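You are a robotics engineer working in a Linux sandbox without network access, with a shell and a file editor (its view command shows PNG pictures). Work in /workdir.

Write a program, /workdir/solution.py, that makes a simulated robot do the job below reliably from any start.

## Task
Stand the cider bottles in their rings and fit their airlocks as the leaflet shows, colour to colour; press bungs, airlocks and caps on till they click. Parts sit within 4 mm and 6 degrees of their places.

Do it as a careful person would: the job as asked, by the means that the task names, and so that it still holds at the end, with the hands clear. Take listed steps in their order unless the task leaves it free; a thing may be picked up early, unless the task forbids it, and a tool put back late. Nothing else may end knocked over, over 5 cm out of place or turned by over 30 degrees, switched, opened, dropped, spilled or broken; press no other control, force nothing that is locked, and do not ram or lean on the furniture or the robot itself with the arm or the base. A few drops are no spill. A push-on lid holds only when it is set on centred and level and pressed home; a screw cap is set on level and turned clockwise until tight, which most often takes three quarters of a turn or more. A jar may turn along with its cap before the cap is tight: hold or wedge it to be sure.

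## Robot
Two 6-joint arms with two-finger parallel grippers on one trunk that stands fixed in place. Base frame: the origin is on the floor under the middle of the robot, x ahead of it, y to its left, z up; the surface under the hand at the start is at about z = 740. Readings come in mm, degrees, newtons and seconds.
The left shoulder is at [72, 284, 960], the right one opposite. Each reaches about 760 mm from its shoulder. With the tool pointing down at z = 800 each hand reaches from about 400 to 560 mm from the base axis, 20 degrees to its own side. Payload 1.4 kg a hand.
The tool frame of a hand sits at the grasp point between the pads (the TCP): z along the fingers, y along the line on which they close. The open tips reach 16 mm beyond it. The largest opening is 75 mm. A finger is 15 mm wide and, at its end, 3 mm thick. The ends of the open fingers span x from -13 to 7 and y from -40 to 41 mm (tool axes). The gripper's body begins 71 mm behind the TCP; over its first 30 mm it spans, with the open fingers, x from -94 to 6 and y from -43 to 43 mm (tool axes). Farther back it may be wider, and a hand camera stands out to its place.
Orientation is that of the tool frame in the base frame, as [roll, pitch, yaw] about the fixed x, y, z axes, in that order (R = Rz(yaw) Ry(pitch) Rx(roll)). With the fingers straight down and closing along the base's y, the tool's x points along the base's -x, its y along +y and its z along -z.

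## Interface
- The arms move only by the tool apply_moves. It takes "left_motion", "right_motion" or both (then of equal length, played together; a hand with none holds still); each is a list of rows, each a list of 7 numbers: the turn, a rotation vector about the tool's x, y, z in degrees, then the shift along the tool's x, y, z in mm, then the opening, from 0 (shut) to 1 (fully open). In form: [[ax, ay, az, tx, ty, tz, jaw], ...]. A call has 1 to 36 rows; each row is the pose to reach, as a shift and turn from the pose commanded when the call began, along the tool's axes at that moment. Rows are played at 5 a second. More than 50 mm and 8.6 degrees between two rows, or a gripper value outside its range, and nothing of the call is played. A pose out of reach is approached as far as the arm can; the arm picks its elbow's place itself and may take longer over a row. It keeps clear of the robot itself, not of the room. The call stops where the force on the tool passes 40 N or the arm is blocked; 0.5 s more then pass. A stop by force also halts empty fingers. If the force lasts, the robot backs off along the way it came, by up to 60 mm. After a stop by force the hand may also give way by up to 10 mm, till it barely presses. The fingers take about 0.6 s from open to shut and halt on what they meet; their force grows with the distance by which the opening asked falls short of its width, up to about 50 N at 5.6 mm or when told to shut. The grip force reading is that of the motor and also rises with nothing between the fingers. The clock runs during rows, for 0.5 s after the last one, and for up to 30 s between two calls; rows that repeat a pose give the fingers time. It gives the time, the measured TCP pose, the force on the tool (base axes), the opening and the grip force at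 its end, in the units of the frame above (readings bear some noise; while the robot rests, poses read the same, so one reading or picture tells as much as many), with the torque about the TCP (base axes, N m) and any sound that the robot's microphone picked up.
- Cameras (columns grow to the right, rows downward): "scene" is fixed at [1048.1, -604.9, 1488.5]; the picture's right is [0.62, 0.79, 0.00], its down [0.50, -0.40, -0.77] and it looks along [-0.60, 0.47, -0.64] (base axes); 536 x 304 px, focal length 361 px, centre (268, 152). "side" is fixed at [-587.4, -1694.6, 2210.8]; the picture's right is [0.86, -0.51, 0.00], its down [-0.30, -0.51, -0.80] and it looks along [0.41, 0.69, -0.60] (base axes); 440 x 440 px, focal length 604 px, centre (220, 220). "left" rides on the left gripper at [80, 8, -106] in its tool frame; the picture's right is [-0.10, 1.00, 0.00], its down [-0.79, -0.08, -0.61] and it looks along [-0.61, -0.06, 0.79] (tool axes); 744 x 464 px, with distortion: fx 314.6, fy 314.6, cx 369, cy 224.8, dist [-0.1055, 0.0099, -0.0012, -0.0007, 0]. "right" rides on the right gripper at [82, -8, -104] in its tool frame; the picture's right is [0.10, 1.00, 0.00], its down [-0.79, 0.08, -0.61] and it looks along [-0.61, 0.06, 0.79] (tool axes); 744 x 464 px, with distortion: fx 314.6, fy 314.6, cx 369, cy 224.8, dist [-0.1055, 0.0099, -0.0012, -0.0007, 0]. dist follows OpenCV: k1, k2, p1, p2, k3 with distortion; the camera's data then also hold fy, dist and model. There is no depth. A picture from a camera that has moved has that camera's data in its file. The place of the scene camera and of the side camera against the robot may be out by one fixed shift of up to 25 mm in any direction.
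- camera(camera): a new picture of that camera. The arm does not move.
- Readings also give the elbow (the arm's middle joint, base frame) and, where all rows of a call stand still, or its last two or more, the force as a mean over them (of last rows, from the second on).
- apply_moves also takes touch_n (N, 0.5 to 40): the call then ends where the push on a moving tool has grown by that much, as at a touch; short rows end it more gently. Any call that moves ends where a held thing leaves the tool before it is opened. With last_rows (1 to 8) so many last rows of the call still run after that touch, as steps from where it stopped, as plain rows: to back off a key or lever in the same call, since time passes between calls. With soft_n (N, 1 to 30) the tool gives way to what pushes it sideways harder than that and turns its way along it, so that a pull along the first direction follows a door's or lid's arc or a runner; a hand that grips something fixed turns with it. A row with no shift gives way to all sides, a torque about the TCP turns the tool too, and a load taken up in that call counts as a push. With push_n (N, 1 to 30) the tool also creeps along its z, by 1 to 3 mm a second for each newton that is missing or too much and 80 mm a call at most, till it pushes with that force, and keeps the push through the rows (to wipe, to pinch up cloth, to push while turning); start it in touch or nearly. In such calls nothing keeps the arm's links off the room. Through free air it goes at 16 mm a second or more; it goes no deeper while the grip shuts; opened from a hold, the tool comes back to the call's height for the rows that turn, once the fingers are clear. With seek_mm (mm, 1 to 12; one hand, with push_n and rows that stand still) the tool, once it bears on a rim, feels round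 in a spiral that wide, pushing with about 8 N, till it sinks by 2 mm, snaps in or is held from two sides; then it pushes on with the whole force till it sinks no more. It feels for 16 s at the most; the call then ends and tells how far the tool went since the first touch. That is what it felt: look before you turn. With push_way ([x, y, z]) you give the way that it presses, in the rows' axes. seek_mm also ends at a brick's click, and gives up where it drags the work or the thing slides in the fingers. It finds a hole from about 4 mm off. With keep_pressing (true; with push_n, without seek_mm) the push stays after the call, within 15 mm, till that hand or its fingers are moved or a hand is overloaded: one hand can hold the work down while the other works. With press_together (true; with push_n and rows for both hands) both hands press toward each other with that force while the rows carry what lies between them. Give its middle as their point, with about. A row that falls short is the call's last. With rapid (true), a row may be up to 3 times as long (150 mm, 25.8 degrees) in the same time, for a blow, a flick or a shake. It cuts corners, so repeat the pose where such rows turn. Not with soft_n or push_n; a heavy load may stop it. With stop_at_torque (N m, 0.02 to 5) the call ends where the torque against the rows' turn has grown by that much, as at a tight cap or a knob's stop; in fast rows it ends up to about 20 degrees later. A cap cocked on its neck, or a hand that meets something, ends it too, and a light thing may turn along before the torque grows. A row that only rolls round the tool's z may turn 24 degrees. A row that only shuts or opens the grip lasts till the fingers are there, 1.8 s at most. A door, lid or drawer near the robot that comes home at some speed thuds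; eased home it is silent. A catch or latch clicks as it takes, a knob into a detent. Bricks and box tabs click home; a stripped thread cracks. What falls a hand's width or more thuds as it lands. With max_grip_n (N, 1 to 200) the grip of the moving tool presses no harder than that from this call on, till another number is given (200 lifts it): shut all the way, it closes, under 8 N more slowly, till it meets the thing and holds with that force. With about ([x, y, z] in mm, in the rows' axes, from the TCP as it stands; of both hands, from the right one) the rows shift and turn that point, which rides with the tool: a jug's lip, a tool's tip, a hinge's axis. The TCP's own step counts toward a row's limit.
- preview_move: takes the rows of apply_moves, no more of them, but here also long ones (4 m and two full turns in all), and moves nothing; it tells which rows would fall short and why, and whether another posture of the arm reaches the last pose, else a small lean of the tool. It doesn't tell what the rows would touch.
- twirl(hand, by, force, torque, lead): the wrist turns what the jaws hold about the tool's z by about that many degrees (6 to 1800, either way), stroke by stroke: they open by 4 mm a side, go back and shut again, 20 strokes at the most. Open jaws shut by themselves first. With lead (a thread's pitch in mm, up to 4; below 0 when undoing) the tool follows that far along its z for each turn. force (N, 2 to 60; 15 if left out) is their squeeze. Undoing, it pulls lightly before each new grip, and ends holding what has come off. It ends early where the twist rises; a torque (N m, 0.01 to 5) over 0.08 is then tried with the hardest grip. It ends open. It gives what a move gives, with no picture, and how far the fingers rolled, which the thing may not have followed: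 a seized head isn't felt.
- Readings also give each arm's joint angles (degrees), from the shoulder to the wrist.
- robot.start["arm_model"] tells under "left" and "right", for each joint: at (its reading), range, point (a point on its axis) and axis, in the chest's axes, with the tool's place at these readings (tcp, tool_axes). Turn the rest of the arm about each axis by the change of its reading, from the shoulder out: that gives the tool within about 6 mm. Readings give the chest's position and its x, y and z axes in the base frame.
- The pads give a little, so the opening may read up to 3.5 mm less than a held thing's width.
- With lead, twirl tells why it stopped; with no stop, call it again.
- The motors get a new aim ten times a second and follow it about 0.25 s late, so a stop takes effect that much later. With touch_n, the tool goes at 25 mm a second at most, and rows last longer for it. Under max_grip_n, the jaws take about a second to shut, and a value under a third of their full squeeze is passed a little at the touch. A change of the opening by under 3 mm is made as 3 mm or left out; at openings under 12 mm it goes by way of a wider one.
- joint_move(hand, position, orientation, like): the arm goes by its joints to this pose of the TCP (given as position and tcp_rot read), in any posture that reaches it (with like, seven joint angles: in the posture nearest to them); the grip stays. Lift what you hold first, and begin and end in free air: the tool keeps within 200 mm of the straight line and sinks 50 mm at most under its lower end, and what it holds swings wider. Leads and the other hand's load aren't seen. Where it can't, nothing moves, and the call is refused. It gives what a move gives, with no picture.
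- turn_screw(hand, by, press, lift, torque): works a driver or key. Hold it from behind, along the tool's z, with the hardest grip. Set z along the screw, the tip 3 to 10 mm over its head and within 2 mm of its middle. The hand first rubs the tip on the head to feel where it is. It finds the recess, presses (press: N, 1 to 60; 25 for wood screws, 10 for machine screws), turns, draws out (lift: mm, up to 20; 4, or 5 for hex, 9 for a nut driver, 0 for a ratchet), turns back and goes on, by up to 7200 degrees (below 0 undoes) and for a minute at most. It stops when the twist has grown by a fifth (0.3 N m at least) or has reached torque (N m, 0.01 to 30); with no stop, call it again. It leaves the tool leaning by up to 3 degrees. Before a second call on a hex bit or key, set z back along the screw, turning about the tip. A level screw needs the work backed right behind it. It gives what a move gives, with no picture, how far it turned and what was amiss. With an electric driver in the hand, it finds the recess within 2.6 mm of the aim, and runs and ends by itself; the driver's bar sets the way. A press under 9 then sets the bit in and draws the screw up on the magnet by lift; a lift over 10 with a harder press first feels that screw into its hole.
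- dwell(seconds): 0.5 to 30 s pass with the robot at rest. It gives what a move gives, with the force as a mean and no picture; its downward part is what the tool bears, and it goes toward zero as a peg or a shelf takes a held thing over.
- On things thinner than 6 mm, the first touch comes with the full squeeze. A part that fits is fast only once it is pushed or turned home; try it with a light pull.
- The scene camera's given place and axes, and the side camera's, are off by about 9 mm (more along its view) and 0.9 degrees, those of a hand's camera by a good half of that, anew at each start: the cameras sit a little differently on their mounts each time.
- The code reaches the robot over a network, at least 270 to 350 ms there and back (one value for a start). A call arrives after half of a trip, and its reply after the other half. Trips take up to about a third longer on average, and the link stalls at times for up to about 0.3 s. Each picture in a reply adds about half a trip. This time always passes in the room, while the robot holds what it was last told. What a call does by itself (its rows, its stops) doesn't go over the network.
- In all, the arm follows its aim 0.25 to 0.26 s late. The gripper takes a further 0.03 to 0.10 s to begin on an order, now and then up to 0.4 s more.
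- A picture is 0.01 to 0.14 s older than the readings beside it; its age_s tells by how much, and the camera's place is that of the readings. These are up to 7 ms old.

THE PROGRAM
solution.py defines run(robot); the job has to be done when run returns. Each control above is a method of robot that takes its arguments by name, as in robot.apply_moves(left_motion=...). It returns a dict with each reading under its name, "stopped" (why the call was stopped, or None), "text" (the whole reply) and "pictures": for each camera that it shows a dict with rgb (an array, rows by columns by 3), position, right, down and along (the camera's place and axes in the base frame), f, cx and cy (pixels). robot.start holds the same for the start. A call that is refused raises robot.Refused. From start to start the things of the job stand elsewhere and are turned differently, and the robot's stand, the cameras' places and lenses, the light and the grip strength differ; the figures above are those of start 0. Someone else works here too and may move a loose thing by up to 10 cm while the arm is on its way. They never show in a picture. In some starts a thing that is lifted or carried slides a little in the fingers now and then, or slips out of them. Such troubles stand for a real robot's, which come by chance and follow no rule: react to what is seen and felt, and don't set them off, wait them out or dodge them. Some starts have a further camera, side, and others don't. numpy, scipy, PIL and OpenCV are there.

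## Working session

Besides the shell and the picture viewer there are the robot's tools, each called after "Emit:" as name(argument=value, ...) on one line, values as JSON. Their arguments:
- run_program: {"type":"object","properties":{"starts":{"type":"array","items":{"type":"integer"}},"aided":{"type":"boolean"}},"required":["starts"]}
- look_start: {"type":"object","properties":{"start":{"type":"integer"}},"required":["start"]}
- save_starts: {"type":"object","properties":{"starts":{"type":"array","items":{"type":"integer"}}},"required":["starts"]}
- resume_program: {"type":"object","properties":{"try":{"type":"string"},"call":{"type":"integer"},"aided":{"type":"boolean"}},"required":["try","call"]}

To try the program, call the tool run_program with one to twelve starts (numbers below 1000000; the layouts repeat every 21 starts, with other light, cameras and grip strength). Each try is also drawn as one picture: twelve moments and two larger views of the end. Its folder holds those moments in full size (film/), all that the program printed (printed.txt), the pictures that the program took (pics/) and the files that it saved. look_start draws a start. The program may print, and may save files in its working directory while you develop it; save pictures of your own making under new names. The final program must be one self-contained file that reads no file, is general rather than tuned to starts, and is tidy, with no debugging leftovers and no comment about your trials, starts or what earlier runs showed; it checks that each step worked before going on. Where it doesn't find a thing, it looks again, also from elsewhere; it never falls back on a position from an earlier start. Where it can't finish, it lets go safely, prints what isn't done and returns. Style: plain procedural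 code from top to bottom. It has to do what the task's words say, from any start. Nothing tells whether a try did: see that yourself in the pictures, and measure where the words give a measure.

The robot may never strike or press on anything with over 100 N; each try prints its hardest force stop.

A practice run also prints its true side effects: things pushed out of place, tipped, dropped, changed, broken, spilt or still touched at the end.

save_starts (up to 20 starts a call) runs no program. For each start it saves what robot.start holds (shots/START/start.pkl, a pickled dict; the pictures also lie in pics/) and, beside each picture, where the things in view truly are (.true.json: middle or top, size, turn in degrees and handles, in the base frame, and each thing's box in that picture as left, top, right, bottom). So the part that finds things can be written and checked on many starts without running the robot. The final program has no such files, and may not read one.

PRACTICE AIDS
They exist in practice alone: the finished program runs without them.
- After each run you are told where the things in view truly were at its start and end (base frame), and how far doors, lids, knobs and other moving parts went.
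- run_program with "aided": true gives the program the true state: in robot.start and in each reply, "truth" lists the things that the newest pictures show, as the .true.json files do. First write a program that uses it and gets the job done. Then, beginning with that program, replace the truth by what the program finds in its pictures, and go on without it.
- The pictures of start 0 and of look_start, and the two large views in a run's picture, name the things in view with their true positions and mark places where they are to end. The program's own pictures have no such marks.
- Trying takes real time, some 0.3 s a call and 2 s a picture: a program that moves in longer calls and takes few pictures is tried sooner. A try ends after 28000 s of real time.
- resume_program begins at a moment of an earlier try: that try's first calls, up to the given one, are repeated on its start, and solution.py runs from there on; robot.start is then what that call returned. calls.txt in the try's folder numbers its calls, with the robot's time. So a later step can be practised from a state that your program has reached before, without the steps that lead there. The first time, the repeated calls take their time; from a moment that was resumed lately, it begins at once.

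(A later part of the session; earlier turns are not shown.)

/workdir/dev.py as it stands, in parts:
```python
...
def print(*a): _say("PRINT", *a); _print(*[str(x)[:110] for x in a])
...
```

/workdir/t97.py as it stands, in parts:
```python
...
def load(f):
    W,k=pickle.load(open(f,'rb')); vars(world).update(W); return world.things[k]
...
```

```bash
cd /workdir && cat src/5_move.py; grep -n "def ends_agree" -A36 src/2_see.py; grep -n "ends_known" src/*.py
```

```text
# ---------------------------------------------------------------- moving

def ask(control, **arguments):
    """Call one of the robot's controls and note whether a click is heard."""
    reply = control(**arguments)
    world.clicked |= "snap" in str(reply.get("heard"))
    return reply


def tool_pose(arm):
    return true_pose(arm, read_joints(arm))


def readings_for(arm, pose):
    q = inverse(arm, *compose(invert(foot_error(arm)), pose))
    return q - joint_error(arm, q)


def bearing(arm, q, point):
    """How far the soft joints must be commanded beyond q to push down with 1 N at this point."""
    return -COMPLIANCE * np.degrees(jacobian(arm, q, point)[2]) / 1000


def command_for(arm, pose):
    q = readings_for(arm, pose)
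    return q + arm.trim - arm.burden * bearing(arm, q, pose[0])


def within_limits(q, spare=3):
    """Joint angles that come near q, the shoulder and wrist making up for an elbow that can't straighten."""
    excess = max(LIMITS[0, 2] + spare - q[2], 0)
    return np.clip(q + excess * np.array([0, -0.49, 1, -0.51, 0, 0]), LIMITS[0] + 0.3, LIMITS[1] - 0.3)


def steady_command(arm, pose):
    """A command with some more bend in the elbow of an arm held out level: nearly straight, it starts to swing."""
    q = command_for(arm, pose)
    return within_limits(q, np.interp(q[1], [60, 70], [3, 6.5]))


def take_up_rest(arm):
    """Count the next rows from where the arm has come to rest."""
    arm.trim = np.zeros(6)
    arm.command = command_for(arm, tool_pose(arm))


def halted(arm, reason):
    if arm.load and "left the tool" in reason:
        lose_load(arm)
        reason = "it slipped from the fingers"
    take_up_rest(arm)
    raise Setback(reason)


def play(arm, commands, **options):
    """Send joint commands as rows; a call that is stopped or falls short is a setback."""
    rows, last = [], arm.command
    for q in map(within_limits, commands):
        p, R = compose(invert(forward(arm, last)), forward(arm, q))
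        count = int(max(norm(p) / 44, norm(angles(R)) / 7.6, np.abs(q - last).max() / 10)) + 1
        rows += [last + (q - last) * (k + 1) / count for k in range(count)]
        last = q
    for k in range(0, len(rows), 36):
        origin = invert(forward(arm, arm.command))
        steps = [compose(origin, forward(arm, q)) for q in rows[k:k + 36]]
        motion = [[*angles(R).tolist(), *p.tolist(), arm.jaw] for p, R in steps]
        reply = ask(world.robot.apply_moves, **{arm.name + "_motion": motion}, **options)
        take_readings(reply)
        arm.command, arm.parked = rows[k:k + 36][-1], False
        if reply["stopped"] or "out of reach" in reply["text"]:
            halted(arm, reply["stopped"] or "out of reach")


def eased(count):
    return (1 - np.cos(np.pi * np.arange(1, count + 1) / count)) / 2


def glide(arm, pose, step=10):
    """Go straight to a true pose, so many mm a row; a stretched arm gets longer to come to rest."""
    start = tool_pose(arm)
    twist = np.r_[pose[0] - start[0], angles(pose[1] @ start[1].T)]
    count = int(max(norm(twist[:3]) / step, norm(twist[3:]) / 4)) + 2
    commands = [steady_command(arm, moved(start, twist * share)) for share in eased(count)]
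    play(arm, commands + commands[-1:] * (2 if commands[-1][2] < 36 else 0))


def settle(arm, pose, tolerance, tries=3):
    """Work off what the soft joints fall short of a true pose; its height counts half."""
    for _ in range(tries):
        if norm((tool_pose(arm)[0] - pose[0]) * [1, 1, 0.5]) < tolerance:
            break
        arm.trim = arm.trim + 0.7 * (within_limits(readings_for(arm, pose)) - read_joints(arm))
        arm.trim /= max(np.abs(arm.trim).max() / 4, 1)
        play(arm, [command_for(arm, pose)])


def room_at(arm, pose, width, *ignored):
    return clearance(arm, pose[0][None], pose[1][None], width, scene(*ignored))[0]


def way_to(arm, pose):
    load = arm.load and balls_of(arm.load.kind, arm.load.pose)
    return find_path(arm, place_of(arm, tool_pose(arm)), place_of(arm, pose), arm.width, scene(), load, arm.burden > 0)


def travel(arm, pose):
    """Go to a true pose round all that is in the way, the other arm having made room."""
    for other in world.arms:
        if other is not arm and not other.parked and not other.load:
            park(other)
    path = way_to(arm, pose)
    if path is None and not arm.load and not arm.parked:
        park(arm)
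        path = way_to(arm, pose)
    if path is None:
        raise Setback("no free way")
    follow(arm, path)


def follow(arm, path):
    arm.trim = np.zeros(6)
    for a, b in zip(path, path[1:]):
        p, R = poses_at(arm, np.linspace(a, b, 10))
        rows = max(norm(np.diff(p, axis=0)).sum() / 24, sum(norm(angles(A.T @ B)) for A, B in zip(R, R[1:])) / 4.5)
        places = a + eased(int(rows * (1.4 if arm.burden else 1)) + 3)[:, None] * (b - a)
        play(arm, [steady_command(arm, pose) for pose in zip(*poses_at(arm, places))])
        if norm(tool_pose(arm)[0] - p[-1]) > 20:
            halted(arm, "the arm is off its course")
        drift, goal = arm.reading[0] - forward(arm, arm.command)[0], arm.command
        if norm(drift) > 5 and not arm.burden:  # the pose from which the robot counts its rows has shifted
            arm.command = inverse(arm, *moved(forward(arm, goal), np.r_[drift, 0 * X]))
            play(arm, [goal])


def park(arm):
    """Take an arm up and out of the way."""
    start, goal = place_of(arm, tool_pose(arm)), parking(arm)
    path = find_path(arm, start, goal, arm.width, scene(), margins=(40, 22, 10, 0, -15))
    follow(arm, [start, start + [0, -20, 60, 0, 0, 0], goal] if path is None else path)
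    arm.parked = True


def set_jaws(arm, width, **options):
    arm.jaw = float(np.clip(width / 75, 0, 1))
    play(arm, [arm.command] * 3, **options)


# ---------------------------------------------------------------- looking

# Places from which a hand surveys the table: heading, distance, height, swing and tilt.
SURVEY = [(45, 260, 1040, 0, 11), (0, 260, 1040, 0, 11), (-45, 280, 1040, 0, 12), (-40, 420, 1060, 0, 27),
          (-10, 420, 1060, 0, 27), (22, 400, 1060, 0, 25), (0, 380, 1040, -50, 30), (-20, 380, 1040, 50, 30)]
MORE_SURVEY = [(85, 280, 1040, 0, 12), (55, 420, 1060, 0, 27), (70, 380, 1040, 50, 30), (25, 530, 1010, 0, 37),
               (0, 530, 1010, 0, 37), (-25, 530, 1010, 0, 37), (-20, 220, 1040, 0, 10)]


def snapshot(arm):
    return make_view(arm, ask(world.robot.camera, camera=arm.name)["pictures"][arm.name])


def stations(places, arms):
    return [(arm, poses_at(arm, own_side(arm, *place))) for arm in arms for place in places]


def views_from(posts):
    """Pictures from those of these arms and tool poses that can be reached."""
    views = []
    for arm, pose in posts:
        if room_at(arm, pose, 75) > 15 and way_to(arm, pose) is not None:
            arm.jaw = 1.0
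            travel(arm, pose)
            views.append(snapshot(arm))
    return views


def survey():
    """Map the table with both hand cameras."""
    views = []
    for arm in sorted(world.arms, key=lambda arm: arm.side * arm.reading[0][1]):
        views.append(snapshot(arm))
        park(arm)
    views += views_from(stations(SURVEY, world.arms))
    map_table(views)
    for arm in world.arms[::-1]:
        if not all(thing.pose for thing in world.things):
            more = views_from(stations(MORE_SURVEY, [arm]))
            for view in more:
                study(view)
            views = more + views
            locate_missing(views, SURE)
    locate_missing(views, LIKELY)
    if not all(the("ring", colour).pose for colour in COLOURS):
        raise Setback("the three rings are not found")
    world.table = table_grid()


def search(thing):
    """Look for a thing: first from close to where it was last seen, then from all round."""
    thing.lost, posts, views = False, stations(SURVEY + MORE_SURVEY, world.arms), []
    if thing.last_seen is not None:
        spot = np.r_[thing.last_seen[:2], TABLE + LENGTH[thing.kind]]
        posts.sort(key=lambda post: norm(post[1][0] + 250 * post[1][1][:, 2] - spot))
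        outward = heading(spot - nearest_arm(spot).base)
        posts[:0] = [post for swing in (0, 70, -70) for post in vantages(spot, outward + swing, (130, 200))[:1]]
    for post in posts:
        for view in views_from([post]):
            study(view)
            views.insert(0, view)
            if len(views) in (2, 3, 5, 8, 12, 18) and locate(thing, views, least=SURE):
                return
    for thing.propped, least in ((False, SURE), (True, SURE), (False, LIKELY), (True, PLAIN)):
        if locate(thing, views, least=least):
            return
    thing.propped, thing.failures = False, thing.failures + 2
    raise Setback("not found")


def forget(thing):
    if thing.pose:
        thing.last_seen = tool_pose(thing.holder)[0] if thing.holder else middle_of(thing)
    thing.pose = thing.holder = thing.seat = None
    thing.lost, thing.laid_ready = True, False


def look(arm, *wanted):
    """Take a picture and follow all things in it, also those that have moved; try harder for the wanted ones."""
    view = snapshot(arm)
    study(view)
    for thing in world.things:
        loose = not (thing.holder or thing.seat or thing.kind == "ring")
        if thing.pose and thing.holder in (None, arm) and not thing.seen:
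            memory = remember()
            if thing in wanted:
                loosen(thing, [6, 1.5, 6, 5, 15, 5] if thing.holder else
                       [6, 6, 0, 0, 0, 0] if is_standing(thing.pose) else [6, 6, 2, 4, 4, 15])
                thing.seen = track(view, thing)
            if not thing.seen:
                restore(memory)
                if loose and outline(view, thing, thing.pose).share > 0.6:
                    thing.seen = locate(thing, [view], middle_of(thing), LIKELY if thing in wanted else PLAIN)
                if not thing.seen:
                    restore(memory)
                place_camera(view)
                mark_hidden(view)
        if loose and thing in wanted and thing.seen and thing.seen.score < 0.75:
            thing.seen = find_better(view, thing) or thing.seen
    if arm.load and not (arm.load.seen and arm.load.seen.score > 0.72):
        arm.load.seen = find_slid(view, arm.load) or arm.load.seen
    return view


def look_at(point, azimuth, *wanted):
    """Look at a point from close by, about along this azimuth."""
    for arm, pose in vantages(point, azimuth, (70, 130))[:12]:
        if way_to(arm, pose) is not None:
            arm.jaw = 1.0
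            travel(arm, pose)
            return look(arm, *wanted)
    raise Setback("no place to look from")


def inspect(thing):
    """Tell a thing's ends apart: look along a float, or across a fallen bottle, till a picture leaves no doubt."""
    thing.ends_known, axis = True, turn(Z * 90 * (thing.kind == "bottle")) @ thing.pose[1][:, 2]
    middle = on_axis(thing, 55 if thing.kind == "bottle" else LENGTH["float"] / 2)
    outward = middle - nearest_arm(middle).base
    azimuth = heading(outward if is_standing(thing.pose) else axis * np.sign(axis @ outward))
    for swing in (0, 25, -25, 180):
        view = look_at(middle, azimuth + swing, thing)
        thing.ends_known, reverse = True, swung(thing.pose, middle, 180 * thing.pose[1][:, 1])
        if not thing.seen and not refit(view, thing, [reverse], [4, 4, 0.8, 1, 1, 5 * (not is_standing(reverse))], 0.6):
            return forget(thing)
        if ends_agree(view, thing, thing.pose) > 0:
            return
462:def ends_agree(view, thing, pose):
463-    """1 if a picture shows a thing's ends as they would be in this pose, -1 if it shows them otherwise, else 0."""
464-    kind, (p, R) = thing.kind, pose
465-    if is_fallen_bottle(thing, pose):
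466-        return cider_agrees(view, thing, pose)
467-    for end, sign in ((LENGTH[kind], 1), (0, -1)) if kind in ("bung", "cap", "float") else ():
468-        if sign * R[:, 2] @ unit(view.camera[0] - p - end * R[:, 2]) > 0.4:
469-            if kind == "bung":
470-                return shows_bore(view, thing, pose, end)
471-            if kind == "cap" and end and shows_bore(view, thing, pose, end) > 0:
472-                return -1
473-            return -sign * shows_hollow(view, thing, pose, end)
474-    return 0
475-
476-
477-def shows_bore(view, thing, pose, end):
478-    """1 if a picture shows a narrow hole in this end of a thing, -1 if it shows none, 0 if the end is hidden."""
479-    pixels = project(view, pose[0] + (Z * end + np.vstack([0 * X, lathe((0, 11.5 if end else 8.5))])) @ pose[1].T)
480-    if not lookup(in_plain_view(view, thing, pose), pixels)[0]:
481-        return 0
482-    light = sample(view.rgb, pixels).sum(1)
483-    see_through = thing.kind == "bung" and unpacked(lookup(view.tints[thing.colour], pixels))[0] < 0.08
484-    return 1 if see_through or light[0] < 0.82 * np.median(light[1:]) else -1
485-
486-
487-def shows_hollow(view, thing, pose, end):
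488-    """The same for an open end, by its shading: a closed end is lit evenly."""
489-    axis, deep = pose[1][:, 2], thing.kind == "float"
490-    centre = pose[0] + end * axis
491-    across = unit(np.cross(axis, view.camera[0] - centre))
492-    frame = np.array([np.cross(across, axis), across, axis])
493-    near_to_far = np.linspace(6, -9, 11) if deep else np.linspace(13, -13, 11)
494-    pixels = project(view, centre + block(near_to_far, (-4, -2, 0, 2, 4), (0,)) @ frame)
495-    if not lookup(in_plain_view(view, thing, pose), pixels).all():
496-        return 0
497-    light, close = sample(view.rgb, pixels).sum(1).reshape(-1, 5) + 1, norm(centre - view.camera[0]) < 330
498-    if deep:
src/2_see.py:16:                           lost=False, propped=False, ends_known=True, safe_at=0 * X, nudge=0.0)
src/3_find.py:210:    thing.ends_known = True
src/3_find.py:212:        thing.ends_known = any(track(view, thing) and ends_agree(view, thing, thing.pose) > 0 for view in views)
src/3_find.py:213:        if not thing.ends_known and thing.pose[1][2, 2] < -0.75:  # in doubt, a float that stands is the right way up
src/3_find.py:269:    memory, ends_known = remember(), thing.ends_known
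src/3_find.py:274:    thing.ends_known = ends_known
src/5_move.py:266:    thing.ends_known, axis = True, turn(Z * 90 * (thing.kind == "bottle")) @ thing.pose[1][:, 2]
src/5_move.py:272:        thing.ends_known, reverse = True, swung(thing.pose, middle, 180 * thing.pose[1][:, 1])
src/6_job.py:325:    thing.ends_known = kind != "float"
src/6_job.py:463:        unsure = [part for part in loose_things() if part.pose and not part.ends_known]
```

```bash
cd /workdir && grep -n "STRESS\|PRINT\|HEARD/STOP [^s]" runs/071_start841254/trace.txt | cut -c1-220; for r in 803334 883017 231033 322139; do echo $r; grep -n "STRESS\|PRINT\|HEARD/STOP [^s]" runs/071_start$r/trace.txt | cut -c1-120; done
```

```text
15: 37   76.7 STRESS steep bot-g True
71:132  283.6 STRESS tow bun-r True [ 720. -414.  752.] ('right', array([ 720., -391.,  776.]), array([ 0.57, -0.1 , -0.82]), array([-0.17, -0.99, -0.  ]), array([-17., -47.,   0.]))
240:443  866.2 STRESS tow flo-w False [ 698. -116.  760.] ('right', array([ 709., -121.,  789.]), array([ 0.39,  0.7 , -0.6 ]), array([ 0.41, -0.71, -0.56]), array([-48., -14.,  -0.]))
256:460  909.0 PRINT white float: no hand can get at it
258:460  909.0 PRINT white float: no hand can get at it
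261:463  916.3    HEARD/STOP None stopped in row 1 (right hand): the force on the tool passed its limit at 40 N (the readings are from after the stop); the commanded pose is now the measured one
262:463  916.3 PRINT white float: stopped in row 1 (right hand): the force on the tool passed its limit at 40 N (the readings are from after the stop); the commanded pose is now the measured one
264:463  916.3 STRESS steep flo-w True
313:547 1073.5 PRINT white float: no hand can get at it
331:579 1142.2 PRINT white float: it did not come along
347:599 1182.4 PRINT white float: it has moved
385:661 1316.4 STRESS tow cap-g True [ 492. -463.  747.] ('right', array([ 501., -439.,  768.]), array([ 0.32, -0.12, -0.94]), array([-0.35, -0.94, -0.  ]), array([-25., -43.,   0.]))
389:664 1340.5 PRINT green cap: it has moved
448:789 1551.0 PRINT All three bottles are fitted.
803334
15: 37   78.5 STRESS steep bot-g True
71:139  298.0 STRESS tow bun-b True [ 531. -424.  752.] ('right', array([ 536., -402.,  778.]), array([ 0.33, -0.09, -0.
237:464  914.5 STRESS tow flo-w False [ 738. -301.  762.] ('right', array([ 743., -301.,  791.]), array([ 0.83, -0.  , -
289:542 1071.8 STRESS tow cap-g True [ 493. -596.  747.] ('right', array([ 507., -574.,  767.]), array([ 0.28, -0.19, -0
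352:660 1302.8 PRINT All three bottles are fitted.
883017
60:121  246.8 STRESS tow bun-b True [676.  40. 752.] ('left', array([680.,  65., 775.]), array([ 0.58, -0.38, -0.72]), a
216:406  825.1 STRESS tow flo-w False [708. -33. 762.] ('right', array([716., -36., 792.]), array([ 0.58,  0.63, -0.52])
248:456  941.8 STRESS steep flo-w True
274:493 1018.2 STRESS tow flo-w True [591. 230. 761.] ('left', array([593., 259., 789.]), array([ 0.27, -0.86, -0.42]), 
296:520 1086.7 PRINT white float: it has moved
315:545 1133.3 STRESS tow cap-g True [355.  39. 747.] ('left', array([372.,  58., 767.]), array([ 0.26, -0.23, -0.94]), 
379:669 1367.8 PRINT All three bottles are fitted.
231033
73:135  272.4 STRESS tow bun-g True [ 765. -347.  753.] ('right', array([ 757., -364.,  772.]), array([ 0.75, -0.41, -0.
253:474  940.8 STRESS tow flo-w False [ 718. -144.  762.] ('right', array([ 723., -145.,  792.]), array([ 0.76,  0.33, -
315:574 1151.2 STRESS tow cap-g True [626. -36. 747.] ('right', array([613., -18., 764.]), array([ 0.42,  0.5 , -0.75]),
378:710 1395.7 PRINT All three bottles are fitted.
322139
18: 51  135.9 STRESS steep bot-b True
74:149  327.7 STRESS tow bun-g True [ 686. -489.  752.] ('right', array([ 688., -466.,  776.]), array([ 0.59, -0.18, -0.
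152:304  628.9 PRINT red airlock: it has moved
178:345  704.7 PRINT green airlock: it has moved
248:468  936.3 STRESS tow flo-w False [710. -69. 762.] ('right', array([717., -72., 791.]), array([ 0.63,  0.62, -0.47])
269:501 1004.1 STRESS steep flo-w True
318:571 1142.3 STRESS tow cap-b True [352.  70. 746.] ('left', array([367.,  90., 766.]), array([ 0.27, -0.21, -0.94]), 
381:685 1379.7 PRINT All three bottles are fitted.
```

```bash
cd /workdir && sed -n 238,385p runs/071_start841254/trace.txt | cut -c1-200; sed -n 455,470p runs/071_start841254/calls.txt | cut -c1-300
```

```text
441  862.5    push_until_click True
442  864.2    set_jaws w54.0 f0.0
443  866.2 STRESS tow flo-w False [ 698. -116.  760.] ('right', array([ 709., -121.,  789.]), array([ 0.39,  0.7 , -0.6 ]), array([ 0.41, -0.71, -0.56]), array([-48., -14.,  -0.]))
443  866.2 tow flo-w right   
446  881.9    look flo-w[1.00 n82 s2.9] est[ 697.1 -114.   760.5] t0 err[ 0.1  3.  -1.5] t0
447  884.7    settle miss[ 0.3  0.5 -1.7] trim[0. 0. 0. 0. 0. 0.]
450  893.0    set_jaws w45.0 f0.1
451  893.0    locate flo-w 0.98  est[ 660.9 -109.3  750.5] t89 err[-1.1  0.7 -0.5] t89
451  893.0    look flo-w[0.98 n82 s1.2] est[ 660.9 -109.3  750.5] t89 err[-1.1  0.7 -0.5] t89
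451  893.0 inspect flo-w 
454  900.7    locate flo-w None  true[[710.0, -216.0, 762.0], [437.0, -245.0, 762.0], [662.0, -110.0, 751.0]]
454  900.7    look flo-w[0.97 n69 s1.4] est[ 661.5 -110.7  750.6] t89 err[-0.5 -0.7 -0.4] t89
456  903.3    locate flo-w None  true[[710.0, -216.0, 762.0], [437.0, -245.0, 762.0], [662.0, -110.0, 751.0]]
456  903.3    look flo-w[0.97 n71 s1.0] est[ 661.6 -110.9  750.5] t89 err[-0.4 -0.9 -0.5] t89
458  905.9    locate flo-w None  true[[710.0, -216.0, 762.0], [437.0, -245.0, 762.0], [662.0, -110.0, 751.0]]
458  905.9    look flo-w[0.95 n69 s1.8] est[ 661.6 -111.3  750.5] t89 err[-0.4 -1.3 -0.5] t89
460  909.0    locate flo-w None  true[[710.0, -216.0, 762.0], [437.0, -245.0, 762.0], [662.0, -110.0, 751.0]]
460  909.0    look flo-w[0.95 n71 s2.6] est[ 661.9 -111.4  750.4] t89 err[-0.1 -1.4 -0.6] t89
460  909.0 PRINT white float: no hand can get at it
460  909.0 recover 
460  909.0 PRINT white float: no hand can get at it
460  909.0 recover 
460  909.0 search flo-w 
463  916.3    HEARD/STOP None stopped in row 1 (right hand): the force on the tool passed its limit at 40 N (the readings are from after the stop); the commanded pose is now the measured one
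463  916.3 PRINT white float: stopped in row 1 (right hand): the force on the tool passed its limit at 40 N (the readings are from after the stop); the commanded pose is now the measured one
463  916.3 recover 
463  916.3 STRESS steep flo-w True
463  916.3 pick flo-w  ('r', [7.0, 648.0, 777.0, -0.0, 60.0, 0.0], np.float64(22.0))
466  922.4    look flo-w[0.86 n77 s0.8] est[ 711.2 -214.7  762. ] t1 err[ 1.2  1.3 -0. ] t0
468  925.1    look flo-w[0.89 n80 s1.1] est[ 711.9 -215.3  762. ] t1 err[ 1.9  0.7 -0. ] t0
471  929.6    settle miss[ 0.  -0.6 -0.7] trim[-0.1  0.1  0.4  0.3  0.  -0.1]
472  932.6    set_jaws w21.3 f14.1
473  935.0 put_down right 
474  935.0    look flo-w[0.90 n81 s0.9] est[ 710.  -215.7  795.7] t0 err[-0.   2.3  0.7] t0
478  958.4    look flo-w[0.92 n83 s2.0] est[396.8 208.5 790.1] t4 err[-4.2  3.5  1.1] t4
480  961.8    settle miss[0.9 0.1 1.8] trim[-0.   0.2 -0.4  0.7 -0.3  0.6]
482  965.0    set_jaws w41.2 f0.0
483  966.6 pick flo-w  ('r', [57.0, 603.0, 780.0, 0.0, 42.0, 0.0], np.float64(22.0))
485  970.7    look flo-w[1.00 n80 s1.1] est[393.5 209.7 761.9] t0 err[-2.5  4.7 -0.1] t0
487  973.4    look flo-w[0.96 n86 s1.0] est[393.4 209.8 761.9] t0 err[-2.6  4.8 -0.1] t0
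490  977.9    settle miss[-0.  -0.6 -0.7] trim[ 0.1  0.4 -0.3  0.6 -0.1  0.5]
491  980.7    set_jaws w21.1 f15.4
492  983.0 insert right bot-r 
493  983.0    look flo-w[0.90 n81 s0.8] est[392.3 210.5 795. ] t0 err[-2.7  4.5  1. ] t0
496  989.4    look flo-w[0.96 n86 s1.1] est[ 473.    32.2 1025.3] t1 err[0.  2.2 0.3] t1 | bot-r[0.97 n91 s1.2] est[497.3  51.5 833.3] t0 err[-1.7  1.5  1.3] t0
498  992.0    look flo-w[0.96 n86 s0.8] est[ 495.9   50.2 1025.1] t1 err[-0.1  2.2  0.1] t1 | bot-r[0.95 n73 s0.8] est[497.1  51.3 833.3] t0 err[-1.9  1.3  1.3] t0
500  995.3    settle miss[-0.1  0.1  1.9] trim[-0.1  0.9 -1.3  0.8 -0.3  0.2]
501  996.5    dip True [ 0.3  0.9 -5.3]
502  998.7    sink True
503 1000.3    set_jaws w40.9 f0.0
506 1003.8    look bot-r[0.98 n123 s1.3] est[496.8  51.  833.3] t0 err[-2.2  1.   1.3] t0
506 1003.8    shows_float True [[196.0, 200.0, 199.0], [180.0, 92.0, 72.0]]
506 1003.8 pick flo-w  ('r', [8.0, 376.0, 781.0, -0.0, 32.0, 0.0], np.float64(22.0))
510 1013.3    look flo-w[0.99 n73 s0.6] est[ 436.8 -245.1  762. ] t0 err[-0.2 -0.1  0. ] t0
512 1016.1    look flo-w[0.98 n84 s0.8] est[ 436.9 -245.2  762. ] t0 err[-0.1 -0.2 -0. ] t0
514 1019.4    settle miss[ 0.8 -0.1 -0.2] trim[ 0.1  0.2 -0.1  0.3  0.4  0.3]
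515 1022.4    set_jaws w21.5 f11.4
516 1024.7 insert right bot-g 
517 1024.7    look flo-w[0.92 n83 s0.8] est[ 438.1 -246.   796.4] t1 err[ 1.1 -0.  -0.6] t0
520 1031.1    look flo-w[0.86 n77 s0.4] est[ 472.6  -63.7 1028.4] t1 err[0.6 3.3 0.4] t0 | bot-g[0.86 n80 s1.1] est[499.2 -48.7 833.6] t0 err[-0.8  1.3  1.6] t0
522 1033.6    look flo-w[0.84 n76 s0.8] est[ 498.3  -48.2 1026.9] t1 err[0.3 2.8 0.9] t0 | bot-g[0.85 n71 s1.0] est[499.2 -48.7 833.6] t0 err[-0.8  1.3  1.6] t0
525 1037.9    settle miss[ 0.   0.4 -1.2] trim[-0.   0.7 -0.5  0.6 -0.3  0.2]
526 1039.2    dip True [-0.9 -0.7 -6.9]
527 1041.3    sink True
528 1042.9    set_jaws w41.4 f0.1
531 1046.3    look bot-g[0.84 n88 s0.8] est[499.2 -48.7 833.6] t0 err[-0.8  1.3  1.6] t0
531 1046.3    shows_float True [[211.0, 215.0, 216.0], [98.0, 150.0, 87.0]]
531 1046.3 search flo-w 
538 1060.1    locate flo-w 0.93  est[ 663.9 -105.6  750.7] t89 err[ 1.9  4.4 -0.3] t89
538 1060.1 inspect flo-w 
541 1065.5    locate flo-w 0.95  est[ 661.9 -111.6  750.5] t87 err[-0.1 -1.6 -0.5] t89
541 1065.5    look flo-w[0.95 n70 s1.7] est[ 661.9 -111.6  750.5] t87 err[-0.1 -1.6 -0.5] t89
543 1068.3    look flo-w[0.97 n73 s0.8] est[ 661.9 -111.7  750.4] t87 err[-0.1 -1.7 -0.6] t89
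545 1070.8    look flo-w[0.95 n72 s1.2] est[ 662.  -111.7  750.3] t87 err[-0.  -1.7 -0.7] t89
547 1073.5    look flo-w[0.97 n76 s3.2] est[ 662.7 -110.8  749.9] t88 err[ 0.7 -0.8 -1.1] t89
547 1073.5 PRINT white float: no hand can get at it
547 1073.5 recover 
547 1073.5 search flo-w 
552 1085.7    locate flo-w None  true[[498.0, 50.0, 959.0], [498.0, -51.0, 959.0], [662.0, -110.0, 751.0]]
554 1089.8    locate flo-w None  true[[498.0, 50.0, 959.0], [498.0, -51.0, 959.0], [662.0, -110.0, 751.0]]
560 1101.8    locate flo-w 1.0  est[ 662.4 -107.9  751.7] t89 err[0.4 2.1 0.7] t89
560 1101.8 inspect flo-w 
564 1112.5    locate flo-w 0.95  est[ 662.  -111.   750.5] t87 err[-0.  -1.  -0.5] t89
564 1112.5    look flo-w[0.95 n69 s1.5] est[ 662.  -111.   750.5] t87 err[-0.  -1.  -0.5] t89
566 1115.1    look flo-w[0.95 n69 s0.8] est[ 661.8 -111.3  750.6] t87 err[-0.2 -1.3 -0.4] t89
568 1117.3    look flo-w[0.93 n68 s1.5] est[ 661.8 -111.5  750.6] t88 err[-0.2 -1.5 -0.4] t89
570 1120.0    look flo-w[0.92 n70 s2.0] est[ 662.1 -111.1  750.4] t88 err[ 0.1 -1.1 -0.6] t89
570 1120.0 tow flo-w right   
573 1129.9    look flo-w[0.98 n85 s1.3] est[ 662.6 -110.7  750.3] t88 err[ 0.6 -0.7 -0.7] t89
575 1133.9    settle miss[-1.  -0.  -1.1] trim[-0.   1.5 -3.6  2.5 -0.   0. ]
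578 1142.2    set_jaws w45.0 f0.1
579 1142.2    locate flo-w 0.89  est[ 670.7 -106.9  751.5] t88 err[4.7 1.1 0.5] t89
579 1142.2    look flo-w[0.89 n67 s1.7] est[ 670.7 -106.9  751.5] t88 err[4.7 1.1 0.5] t89
579 1142.2 PRINT white float: it did not come along
579 1142.2 recover 
579 1142.2 inspect flo-w 
582 1148.1    look flo-w[0.93 n67 s3.9] est[ 667.5 -108.3  750.2] t87 err[ 1.5 -0.3 -0.8] t89
584 1150.3    look flo-w[0.93 n68 s1.4] est[ 667.3 -108.7  750.1] t87 err[ 1.3 -0.7 -0.9] t89
586 1152.6    look flo-w[0.95 n70 s1.3] est[ 667.3 -108.8  750. ] t87 err[ 1.3 -0.8 -1. ] t89
588 1154.8    look flo-w[0.96 n71 s1.0] est[ 667.3 -108.8  750. ] t87 err[ 1.3 -0.8 -1. ] t89
588 1154.8 tow flo-w right   
591 1164.8    look flo-w[0.96 n86 s1.7] est[ 666.9 -109.3  750. ] t87 err[ 0.9 -1.3 -1. ] t89
592 1167.2    settle miss[-1.2  1.3 -1. ] trim[0. 0. 0. 0. 0. 0.]
595 1175.5    set_jaws w44.5 f0.1
596 1175.5    locate flo-w None  true[[498.0, 50.0, 959.0], [498.0, -51.0, 959.0], [641.0, -168.0, 751.0]]
596 1175.5    look flo-w[0.56 n50 s0.7] est[ 640.6 -171.5  749.9] t87 err[-0.4 -3.5 -1.1] t89
596 1175.5 pick flo-w  ('r', [13.0, 580.0, 764.0, -7.0, 20.0, 20.0], np.float64(22.0))
599 1182.4    locate flo-w 1.0  est[ 640.9 -167.7  750.7] t87 err[-0.1  0.3 -0.3] t89
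599 1182.4    look flo-w[1.00 n69 s1.3] est[ 640.9 -167.7  750.7] t87 err[-0.1  0.3 -0.3] t89
599 1182.4 PRINT white float: it has moved
599 1182.4 recover 
599 1182.4 tow flo-w right   
602 1192.5    look flo-w[1.00 n88 s1.7] est[ 641.6 -168.1  750.3] t88 err[ 0.6 -0.1 -0.7] t89
603 1195.1    settle miss[ 0.5 -0.  -1.4] trim[0. 0. 0. 0. 0. 0.]
606 1203.4    set_jaws w44.6 f0.0
607 1203.4    locate flo-w 0.99  est[ 598.2 -179.   750.4] t88 err[-0.8 -0.  -0.6] t89
607 1203.4    look flo-w[0.99 n89 s1.5] est[ 598.2 -179.   750.4] t88 err[-0.8 -0.  -0.6] t89
607 1203.4 tow flo-w right   
610 1215.1    look flo-w[0.99 n82 s2.4] est[ 600.  -178.1  750.4] t88 err[ 1.   0.9 -0.6] t89
611 1218.1    settle miss[ 0.   0.6 -2.4] trim[0. 0. 0. 0. 0. 0.]
614 1226.4    set_jaws w44.8 f0.1
615 1226.4    look flo-w[0.98 n88 s1.4] est[ 575.  -223.6  750.1] t88 err[ 2.   0.4 -0.9] t89
615 1226.4 pick flo-w  ('r', [9.0, 510.0, 761.0, -21.0, 8.0, 10.0], np.float64(22.0))
618 1233.1    look flo-w[1.00 n67 s1.7] est[ 574. -224.  750.] t88 err[ 1. -0. -1.] t89
620 1235.7    look flo-w[1.00 n65 s0.7] est[ 573.8 -223.9  750. ] t88 err[ 0.8  0.1 -1. ] t89
623 1240.1    settle miss[-0.3  0.  -0.1] trim[ 0.   0.9 -2.5  2.5  0.1  0.1]
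624 1242.5    set_jaws w21.3 f14.8
625 1244.7 put_down right  
626 1244.7    look flo-w[0.91 n74 s3.1] est[ 576.  -221.7  782.8] t89 err[-1.   0.3  0.8] t89
630 1255.5    look flo-w[0.74 n60 s1.4] est[ 399.  -381.   776.1] t90 err[-0.  -2.   1.1] t91
631 1257.7    settle miss[0.8 0.6 1.7] trim[0. 0. 0. 0. 0. 0.]
633 1261.0    set_jaws w41.2 f0.1
634 1262.6 pick flo-w  ('r', [-16.0, 351.0, 760.0, -78.0, -16.0, 0.0], np.float64(22.0))
638 1275.0    look flo-w[1.00 n72 s0.7] est[ 400.9 -380.6  751.4] t91 err[-1.1 -1.6  0.4] t89
640 1277.8    look flo-w[1.00 n88 s0.9] est[ 401.3 -380.4  751.2] t90 err[-0.7 -1.4  0.2] t89
643 1282.2    settle miss[ 0.3 -0.1 -0.1] trim[-0.   0.4 -0.4  0.5  0.6  0.3]
644 1285.0    set_jaws w20.7 f13.8
645 1287.2 insert right bot-b 
646 1287.2    look flo-w[0.83 n75 s0.4] est[ 401.9 -381.1  784.6] t91 err[-0.1 -2.1  0.6] t89
649 1297.3    look flo-w[0.87 n78 s1.4] est[ 467.5 -163.1 1024.5] t1 err[-1.5  0.9  1.5] t2 | bot-b[0.93 n53 s0.7] est[ 498.3 -149.2  834. ] t0 err[-0.7  0.8  2. ] t0
651 1299.8    look flo-w[0.89 n80 s0.7] est[ 495.6 -150.1 1025.5] t1 err[-1.4  0.9  1.5] t2 | bot-b UNSEEN[none] est[ 498.3 -149.2  834. ] t0 err[-0.7  0.8  2. ] t0
654 1304.3    settle miss[-0.2 -0.5 -0.2] trim[-0.   0.9 -0.6  0.2 -0.   0.2]
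655 1305.6    dip True [ 0.1 -0.6 -5.1]
656 1307.6    sink True
657 1309.3    set_jaws w40.9 f0.0
661 1316.4    look bot-b[0.95 n99 s1.4] est[ 497.5 -149.4  834. ] t0 err[-1.5  0.6  2. ] t0
661 1316.4    shows_float True [[187.0, 191.0, 190.0], [86.0, 108.0, 142.0]]
661 1316.4 STRESS tow cap-g True [ 492. -463.  747.] ('right', array([ 501., -439.,  768.]), array([ 0.32, -0.12, -0.94]), array([-0.35, -0.94, -0.  ]), array([-25., -43.,   0.]))
455 903.3 s apply_moves
456 903.6 s camera
457 905.9 s apply_moves
458 906.3 s camera
459 909.0 s apply_moves
460 909.3 s camera
461 914.0 s apply_moves
462 915.0 s apply_moves
463 916.3 s apply_moves
464 919.3 s apply_moves
465 922.4 s apply_moves
466 922.7 s camera
467 925.1 s apply_moves
468 925.4 s camera
469 927.5 s apply_moves
470 928.5 s apply_moves
```

```bash
cd /workdir && cat dev.py | head -120; python - <<'E'
import pickle,numpy as np
L=pickle.load(open('runs/071_start841254/log.pkl','rb'))
print(type(L), len(L))
E
```

```text
# ======== development wrapper
import pickle as _pk, time as _time, traceback as _tb
_LOG, _TRACE = [], []
def _truth(thing):
    T = [t for t in (world.reply.get("truth") or []) if t["name"].split()[-1] == thing.kind and (thing.colour in ("white", "yellow") or t["name"].startswith(thing.colour))]
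    if not T: return ""
    pose = compose(tool_pose(thing.holder), thing.pose) if thing.holder else thing.pose
    if pose is None: return " true%s" % [t["centre"] for t in T]
    c = middle_of(thing, pose); t = min(T, key=lambda t: norm(np.array(t["centre"]) - c))
    return " est%s t%.0f err%s t%s" % (c.round(1), between(pose[1][:, 2], Z), (c - t["centre"]).round(1), t["tilt"])
def _say(*a): _TRACE.append("%3d %6.1f " % (len(_LOG), world.reply["t"]) + " ".join(map(str, a)))
def _name(t): return t.kind[:3] + "-" + t.colour[0] if hasattr(t, "kind") else t.name if hasattr(t, "name") else ""
_ask = ask
_CAP = [1150, 16]
def ask(control, **kw):
    if len(_LOG) >= _CAP[0] or sum("PRINT" in x for x in _TRACE) > _CAP[1]: raise KeyError("dev cap")
    reply = _ask(control, **kw)
    r = dict(reply); world.reply = {**world.reply, **r}
    r["pictures"] = {k: dict(p, rgb=cv2.imencode(".png", np.ascontiguousarray(p["rgb"]), [cv2.IMWRITE_PNG_COMPRESSION, 1])[1]) for k, p in (r.get("pictures") or {}).items()}
    _LOG.append((kw, r))
    if r.get("heard") or r.get("stopped"): _say("   HEARD/STOP", r.get("heard"), r.get("stopped"))
    return reply
def _wrap(name, after=None):
    f = globals()[name]
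    def g(*a, **k):
        if not after: _say(name, *[_name(x) for x in a], (a[1].arm.name[0], place_of(a[1].arm, compose(ground_frame(a[0].pose), a[1].tool)).round().tolist(), a[1].girth) if name == "pick" else "")
        r = f(*a, **k)
        if after: _say("  ", name, after(r, *a))
        return r
    globals()[name] = g
for _n in ("inspect", "tow", "pick", "put_down", "insert", "press", "search", "recover", "survey"): _wrap(_n)
_hollow = shows_hollow
def shows_hollow(view, thing, pose, end):
    r = _hollow(view, thing, pose, end)
    if thing.kind == "cap" and r > 0 and thing.pose and norm(thing.pose[0] - pose[0]) < 6 and norm(world.cov[slots(thing), slots(thing)].diagonal()[:2]) < 100: _say("     open", _name(thing), end)
    return r
_fits = {}
_fit = fit
def fit(view, thing, reach=None):
    m = _fit(view, thing, reach); _fits[thing.slot] = m; return m
def _m(t): m = t.seen or _fits.get(t.slot); return "[%.2f n%d s%.1f]" % (m.score, m.count, m.surprise) if m else "[none]"
_wrap("look", lambda r, arm, *w: " | ".join(_name(t) + ("" if t.seen else " UNSEEN") + _m(t) + _truth(t) for t in w))
_wrap("settle", lambda r, arm, pose, *a: "miss%s trim%s" % ((tool_pose(arm)[0] - pose[0]).round(1), arm.trim.round(1)))
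for _n in ("dip", "hook_on"): _wrap(_n, lambda r, arm, mouth, R: "%s %s" % ((mouth - foot_of(arm))[2] > 2, (foot_of(arm) - mouth).round(1)))
_wrap("sink", lambda r, *a: r); _wrap("find_slid", lambda r, v, t: "%s %s" % (r and round(r.score, 2), _truth(t)))
_wrap("shows_float", lambda r, v, b: "%s %s" % (r, sample(v.rgb, project(v, on_axis(b, 221) + np.outer([4, 0], unit((b.pose[0] - v.camera[0]) * [1, 1, 0])) - np.outer([0, 25], Z))).round().tolist())); _wrap("find_askew", lambda r, v, t: "%s %s" % (bool(r), _truth(t)))
_wrap("set_jaws", lambda r, arm, *a: "w%.1f f%.1f" % (arm.width, world.reply[arm.name + "_finger_force"]))
_wrap("push_until_click", lambda r, *a: world.clicked)
_wrap("locate", lambda r, t, *a: "%s %s %s" % (_name(t), r and round(r.score, 2), _truth(t)))
_print = print
def print(*a): _say("PRINT", *a); _print(*[str(x)[:110] for x in a])
_run = run
def run(robot):
    t0 = _time.process_time(); np.set_printoptions(suppress=True, linewidth=200)
    start = dict(robot.start, pictures={k: dict(p, rgb=None) for k, p in robot.start["pictures"].items()}); world.reply = robot.start
    try: _run(robot)
    except Exception: _print(_tb.format_exc()[-900:] if 'dev cap' not in _tb.format_exc()[-30:] else 'DEV CAP')
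    _print("calls %d pics %d t %.0f cpu %.0f" % (len(_LOG), sum("camera" in k for k, _ in _LOG), world.reply["t"], _time.process_time() - t0))
    open("trace.txt", "w").write("\n".join(_TRACE) + "\n"); _pk.dump((start, _LOG), open("log.pkl", "wb"))
<class 'tuple'> 2
```

```bash
cd /workdir && python - <<'E'
import pickle,numpy as np
np.set_printoptions(suppress=True,linewidth=200,precision=1)
s,L=pickle.load(open('runs/071_start841254/log.pkl','rb'))
for i in range(457,465):
    kw,r=L[i]
    if 'camera' in kw: print(i+1,'cam'); continue
    m=[v for k,v in kw.items() if 'motion' in k][0]
    print(i+1,len(m),np.array(m[0]),np.array(m[-1]),'pos',r['right_position'],'rot',r['right_tcp_rot'],'F',r['right_contact_force'],'q',r['right_joint angles'],r['stopped'])
print(L[462][1]['text'])
E
```

```text
458 cam
459 5 [-0.9  0.3 -0.7  0.3 -0.2  0.1  1. ] [-6.4  0.1 -7.8  0.1 -8.3  2.   1. ] pos [646.1, -141.7, 815.3] rot [-173.7, 41.7, -108.9] F [-3.5, -0.7, 0.5] q [9.5, 68.0, 0.0, 41.7, 41.3, 58.1, -50.7] None
460 cam
461 5 [ 0.3 -0.2 -0.  -4.7  0.5 -3.7  1. ] [  0.3  -0.2  -0.  -34.2  -3.  -37.7   1. ] pos [642.6, -142.1, 858.6] rot [-174.8, 41.2, -109.6] F [1.8, 0.1, -2.1] q [9.5, 67.8, 0.0, 32.0, 52.2, 58.0, -50.7] None
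462 1 [ 0.   0.   0.  -5.8 -2.7 -4.2  1. ] [ 0.   0.   0.  -5.8 -2.7 -4.2  1. ] pos [649.9, -140.8, 874.6] rot [-173.0, 42.0, -108.3] F [-7.1, -1.1, 0.0] q [9.5, 70.6, 0.0, 23.2, 56.6, 58.0, -50.8] None
463 5 [ 0.7  0.   0.8  1.   0.1 -4.8  1. ] [  6.8   0.4   8.3  12.    6.1 -51.3   1. ] pos [630.3, -144.4, 839.0] rot [179.7, 38.8, -113.2] F [-22.4, -4.0, -4.1] q [9.5, 71.7, 0.0, 27.3, 57.9, 57.9, -50.7] stopped in row 1 (right hand): the force on the tool passed its limit at 40 N (the readings are from after the stop); the commanded pose is now the measured one
464 9 [ 0.6 -0.1  0.6  3.2 -0.9 -2.3  0.6] [ 21.6  -3.1  18.9  82.3 -64.9 -71.    0.6] pos [649.4, -269.4, 846.4] rot [-174.2, 43.3, -137.3] F [3.7, -0.4, 0.6] q [-1.4, 52.4, 0.0, 66.5, 23.3, 66.3, -33.5] None
465 11 [ 0.4 -0.4  0.5 -1.   0.5  0.5  0.6] [ 24.6 -20.2  22.5 -45.3  27.9  21.9   0.6] pos [669.0, -216.1, 859.5] rot [-179.8, 65.7, -174.1] F [2.0, 0.8, 0.6] q [8.5, 45.5, 0.0, 93.6, -24.8, 92.5, 1.0] None
t: 916.3
left_position: [276.3, 434.1, 1094.3]
left_tcp_rot: [179.0, 23.8, -144.8]
left_contact_force: [0.0, 0.4, -0.4]
left_ft_torque: [-0.01, 0.01, -0.04]
left_gripper_width: 53.6
left_finger_force: 0.1
left_joint angles: [-30.7, -10.3, 0.0, 87.6, 79.1, 92.8, 4.2]
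left_elbow: [36.0, 286.0, 1220.0]
right_position: [630.3, -144.4, 839.0]
right_tcp_rot: [179.7, 38.8, -113.2]
right_contact_force: [-22.4, -4.0, -4.1]
right_ft_torque: [0.01, 0.0, 0.0]
right_gripper_width: 75.0
right_finger_force: 0.1
right_joint angles: [9.5, 71.7, 0.0, 27.3, 57.9, 57.9, -50.7]
right_elbow: [326.9, -255.0, 1043.1]
right joints allow a turn about the tool's z of: [0.0, -60.0]
chest position: [0.0, -0.1, 960.1]
chest axes: [[1.0, 0.0, 0.0], [0.0, 1.0, 0.0], [0.0, 0.0, 1.0]]
stops so far: 1, the hardest at 40 N
stopped in row 1 (right hand): the force on the tool passed its limit at 40 N (the readings are from after the stop); the commanded pose is now the measured one
```

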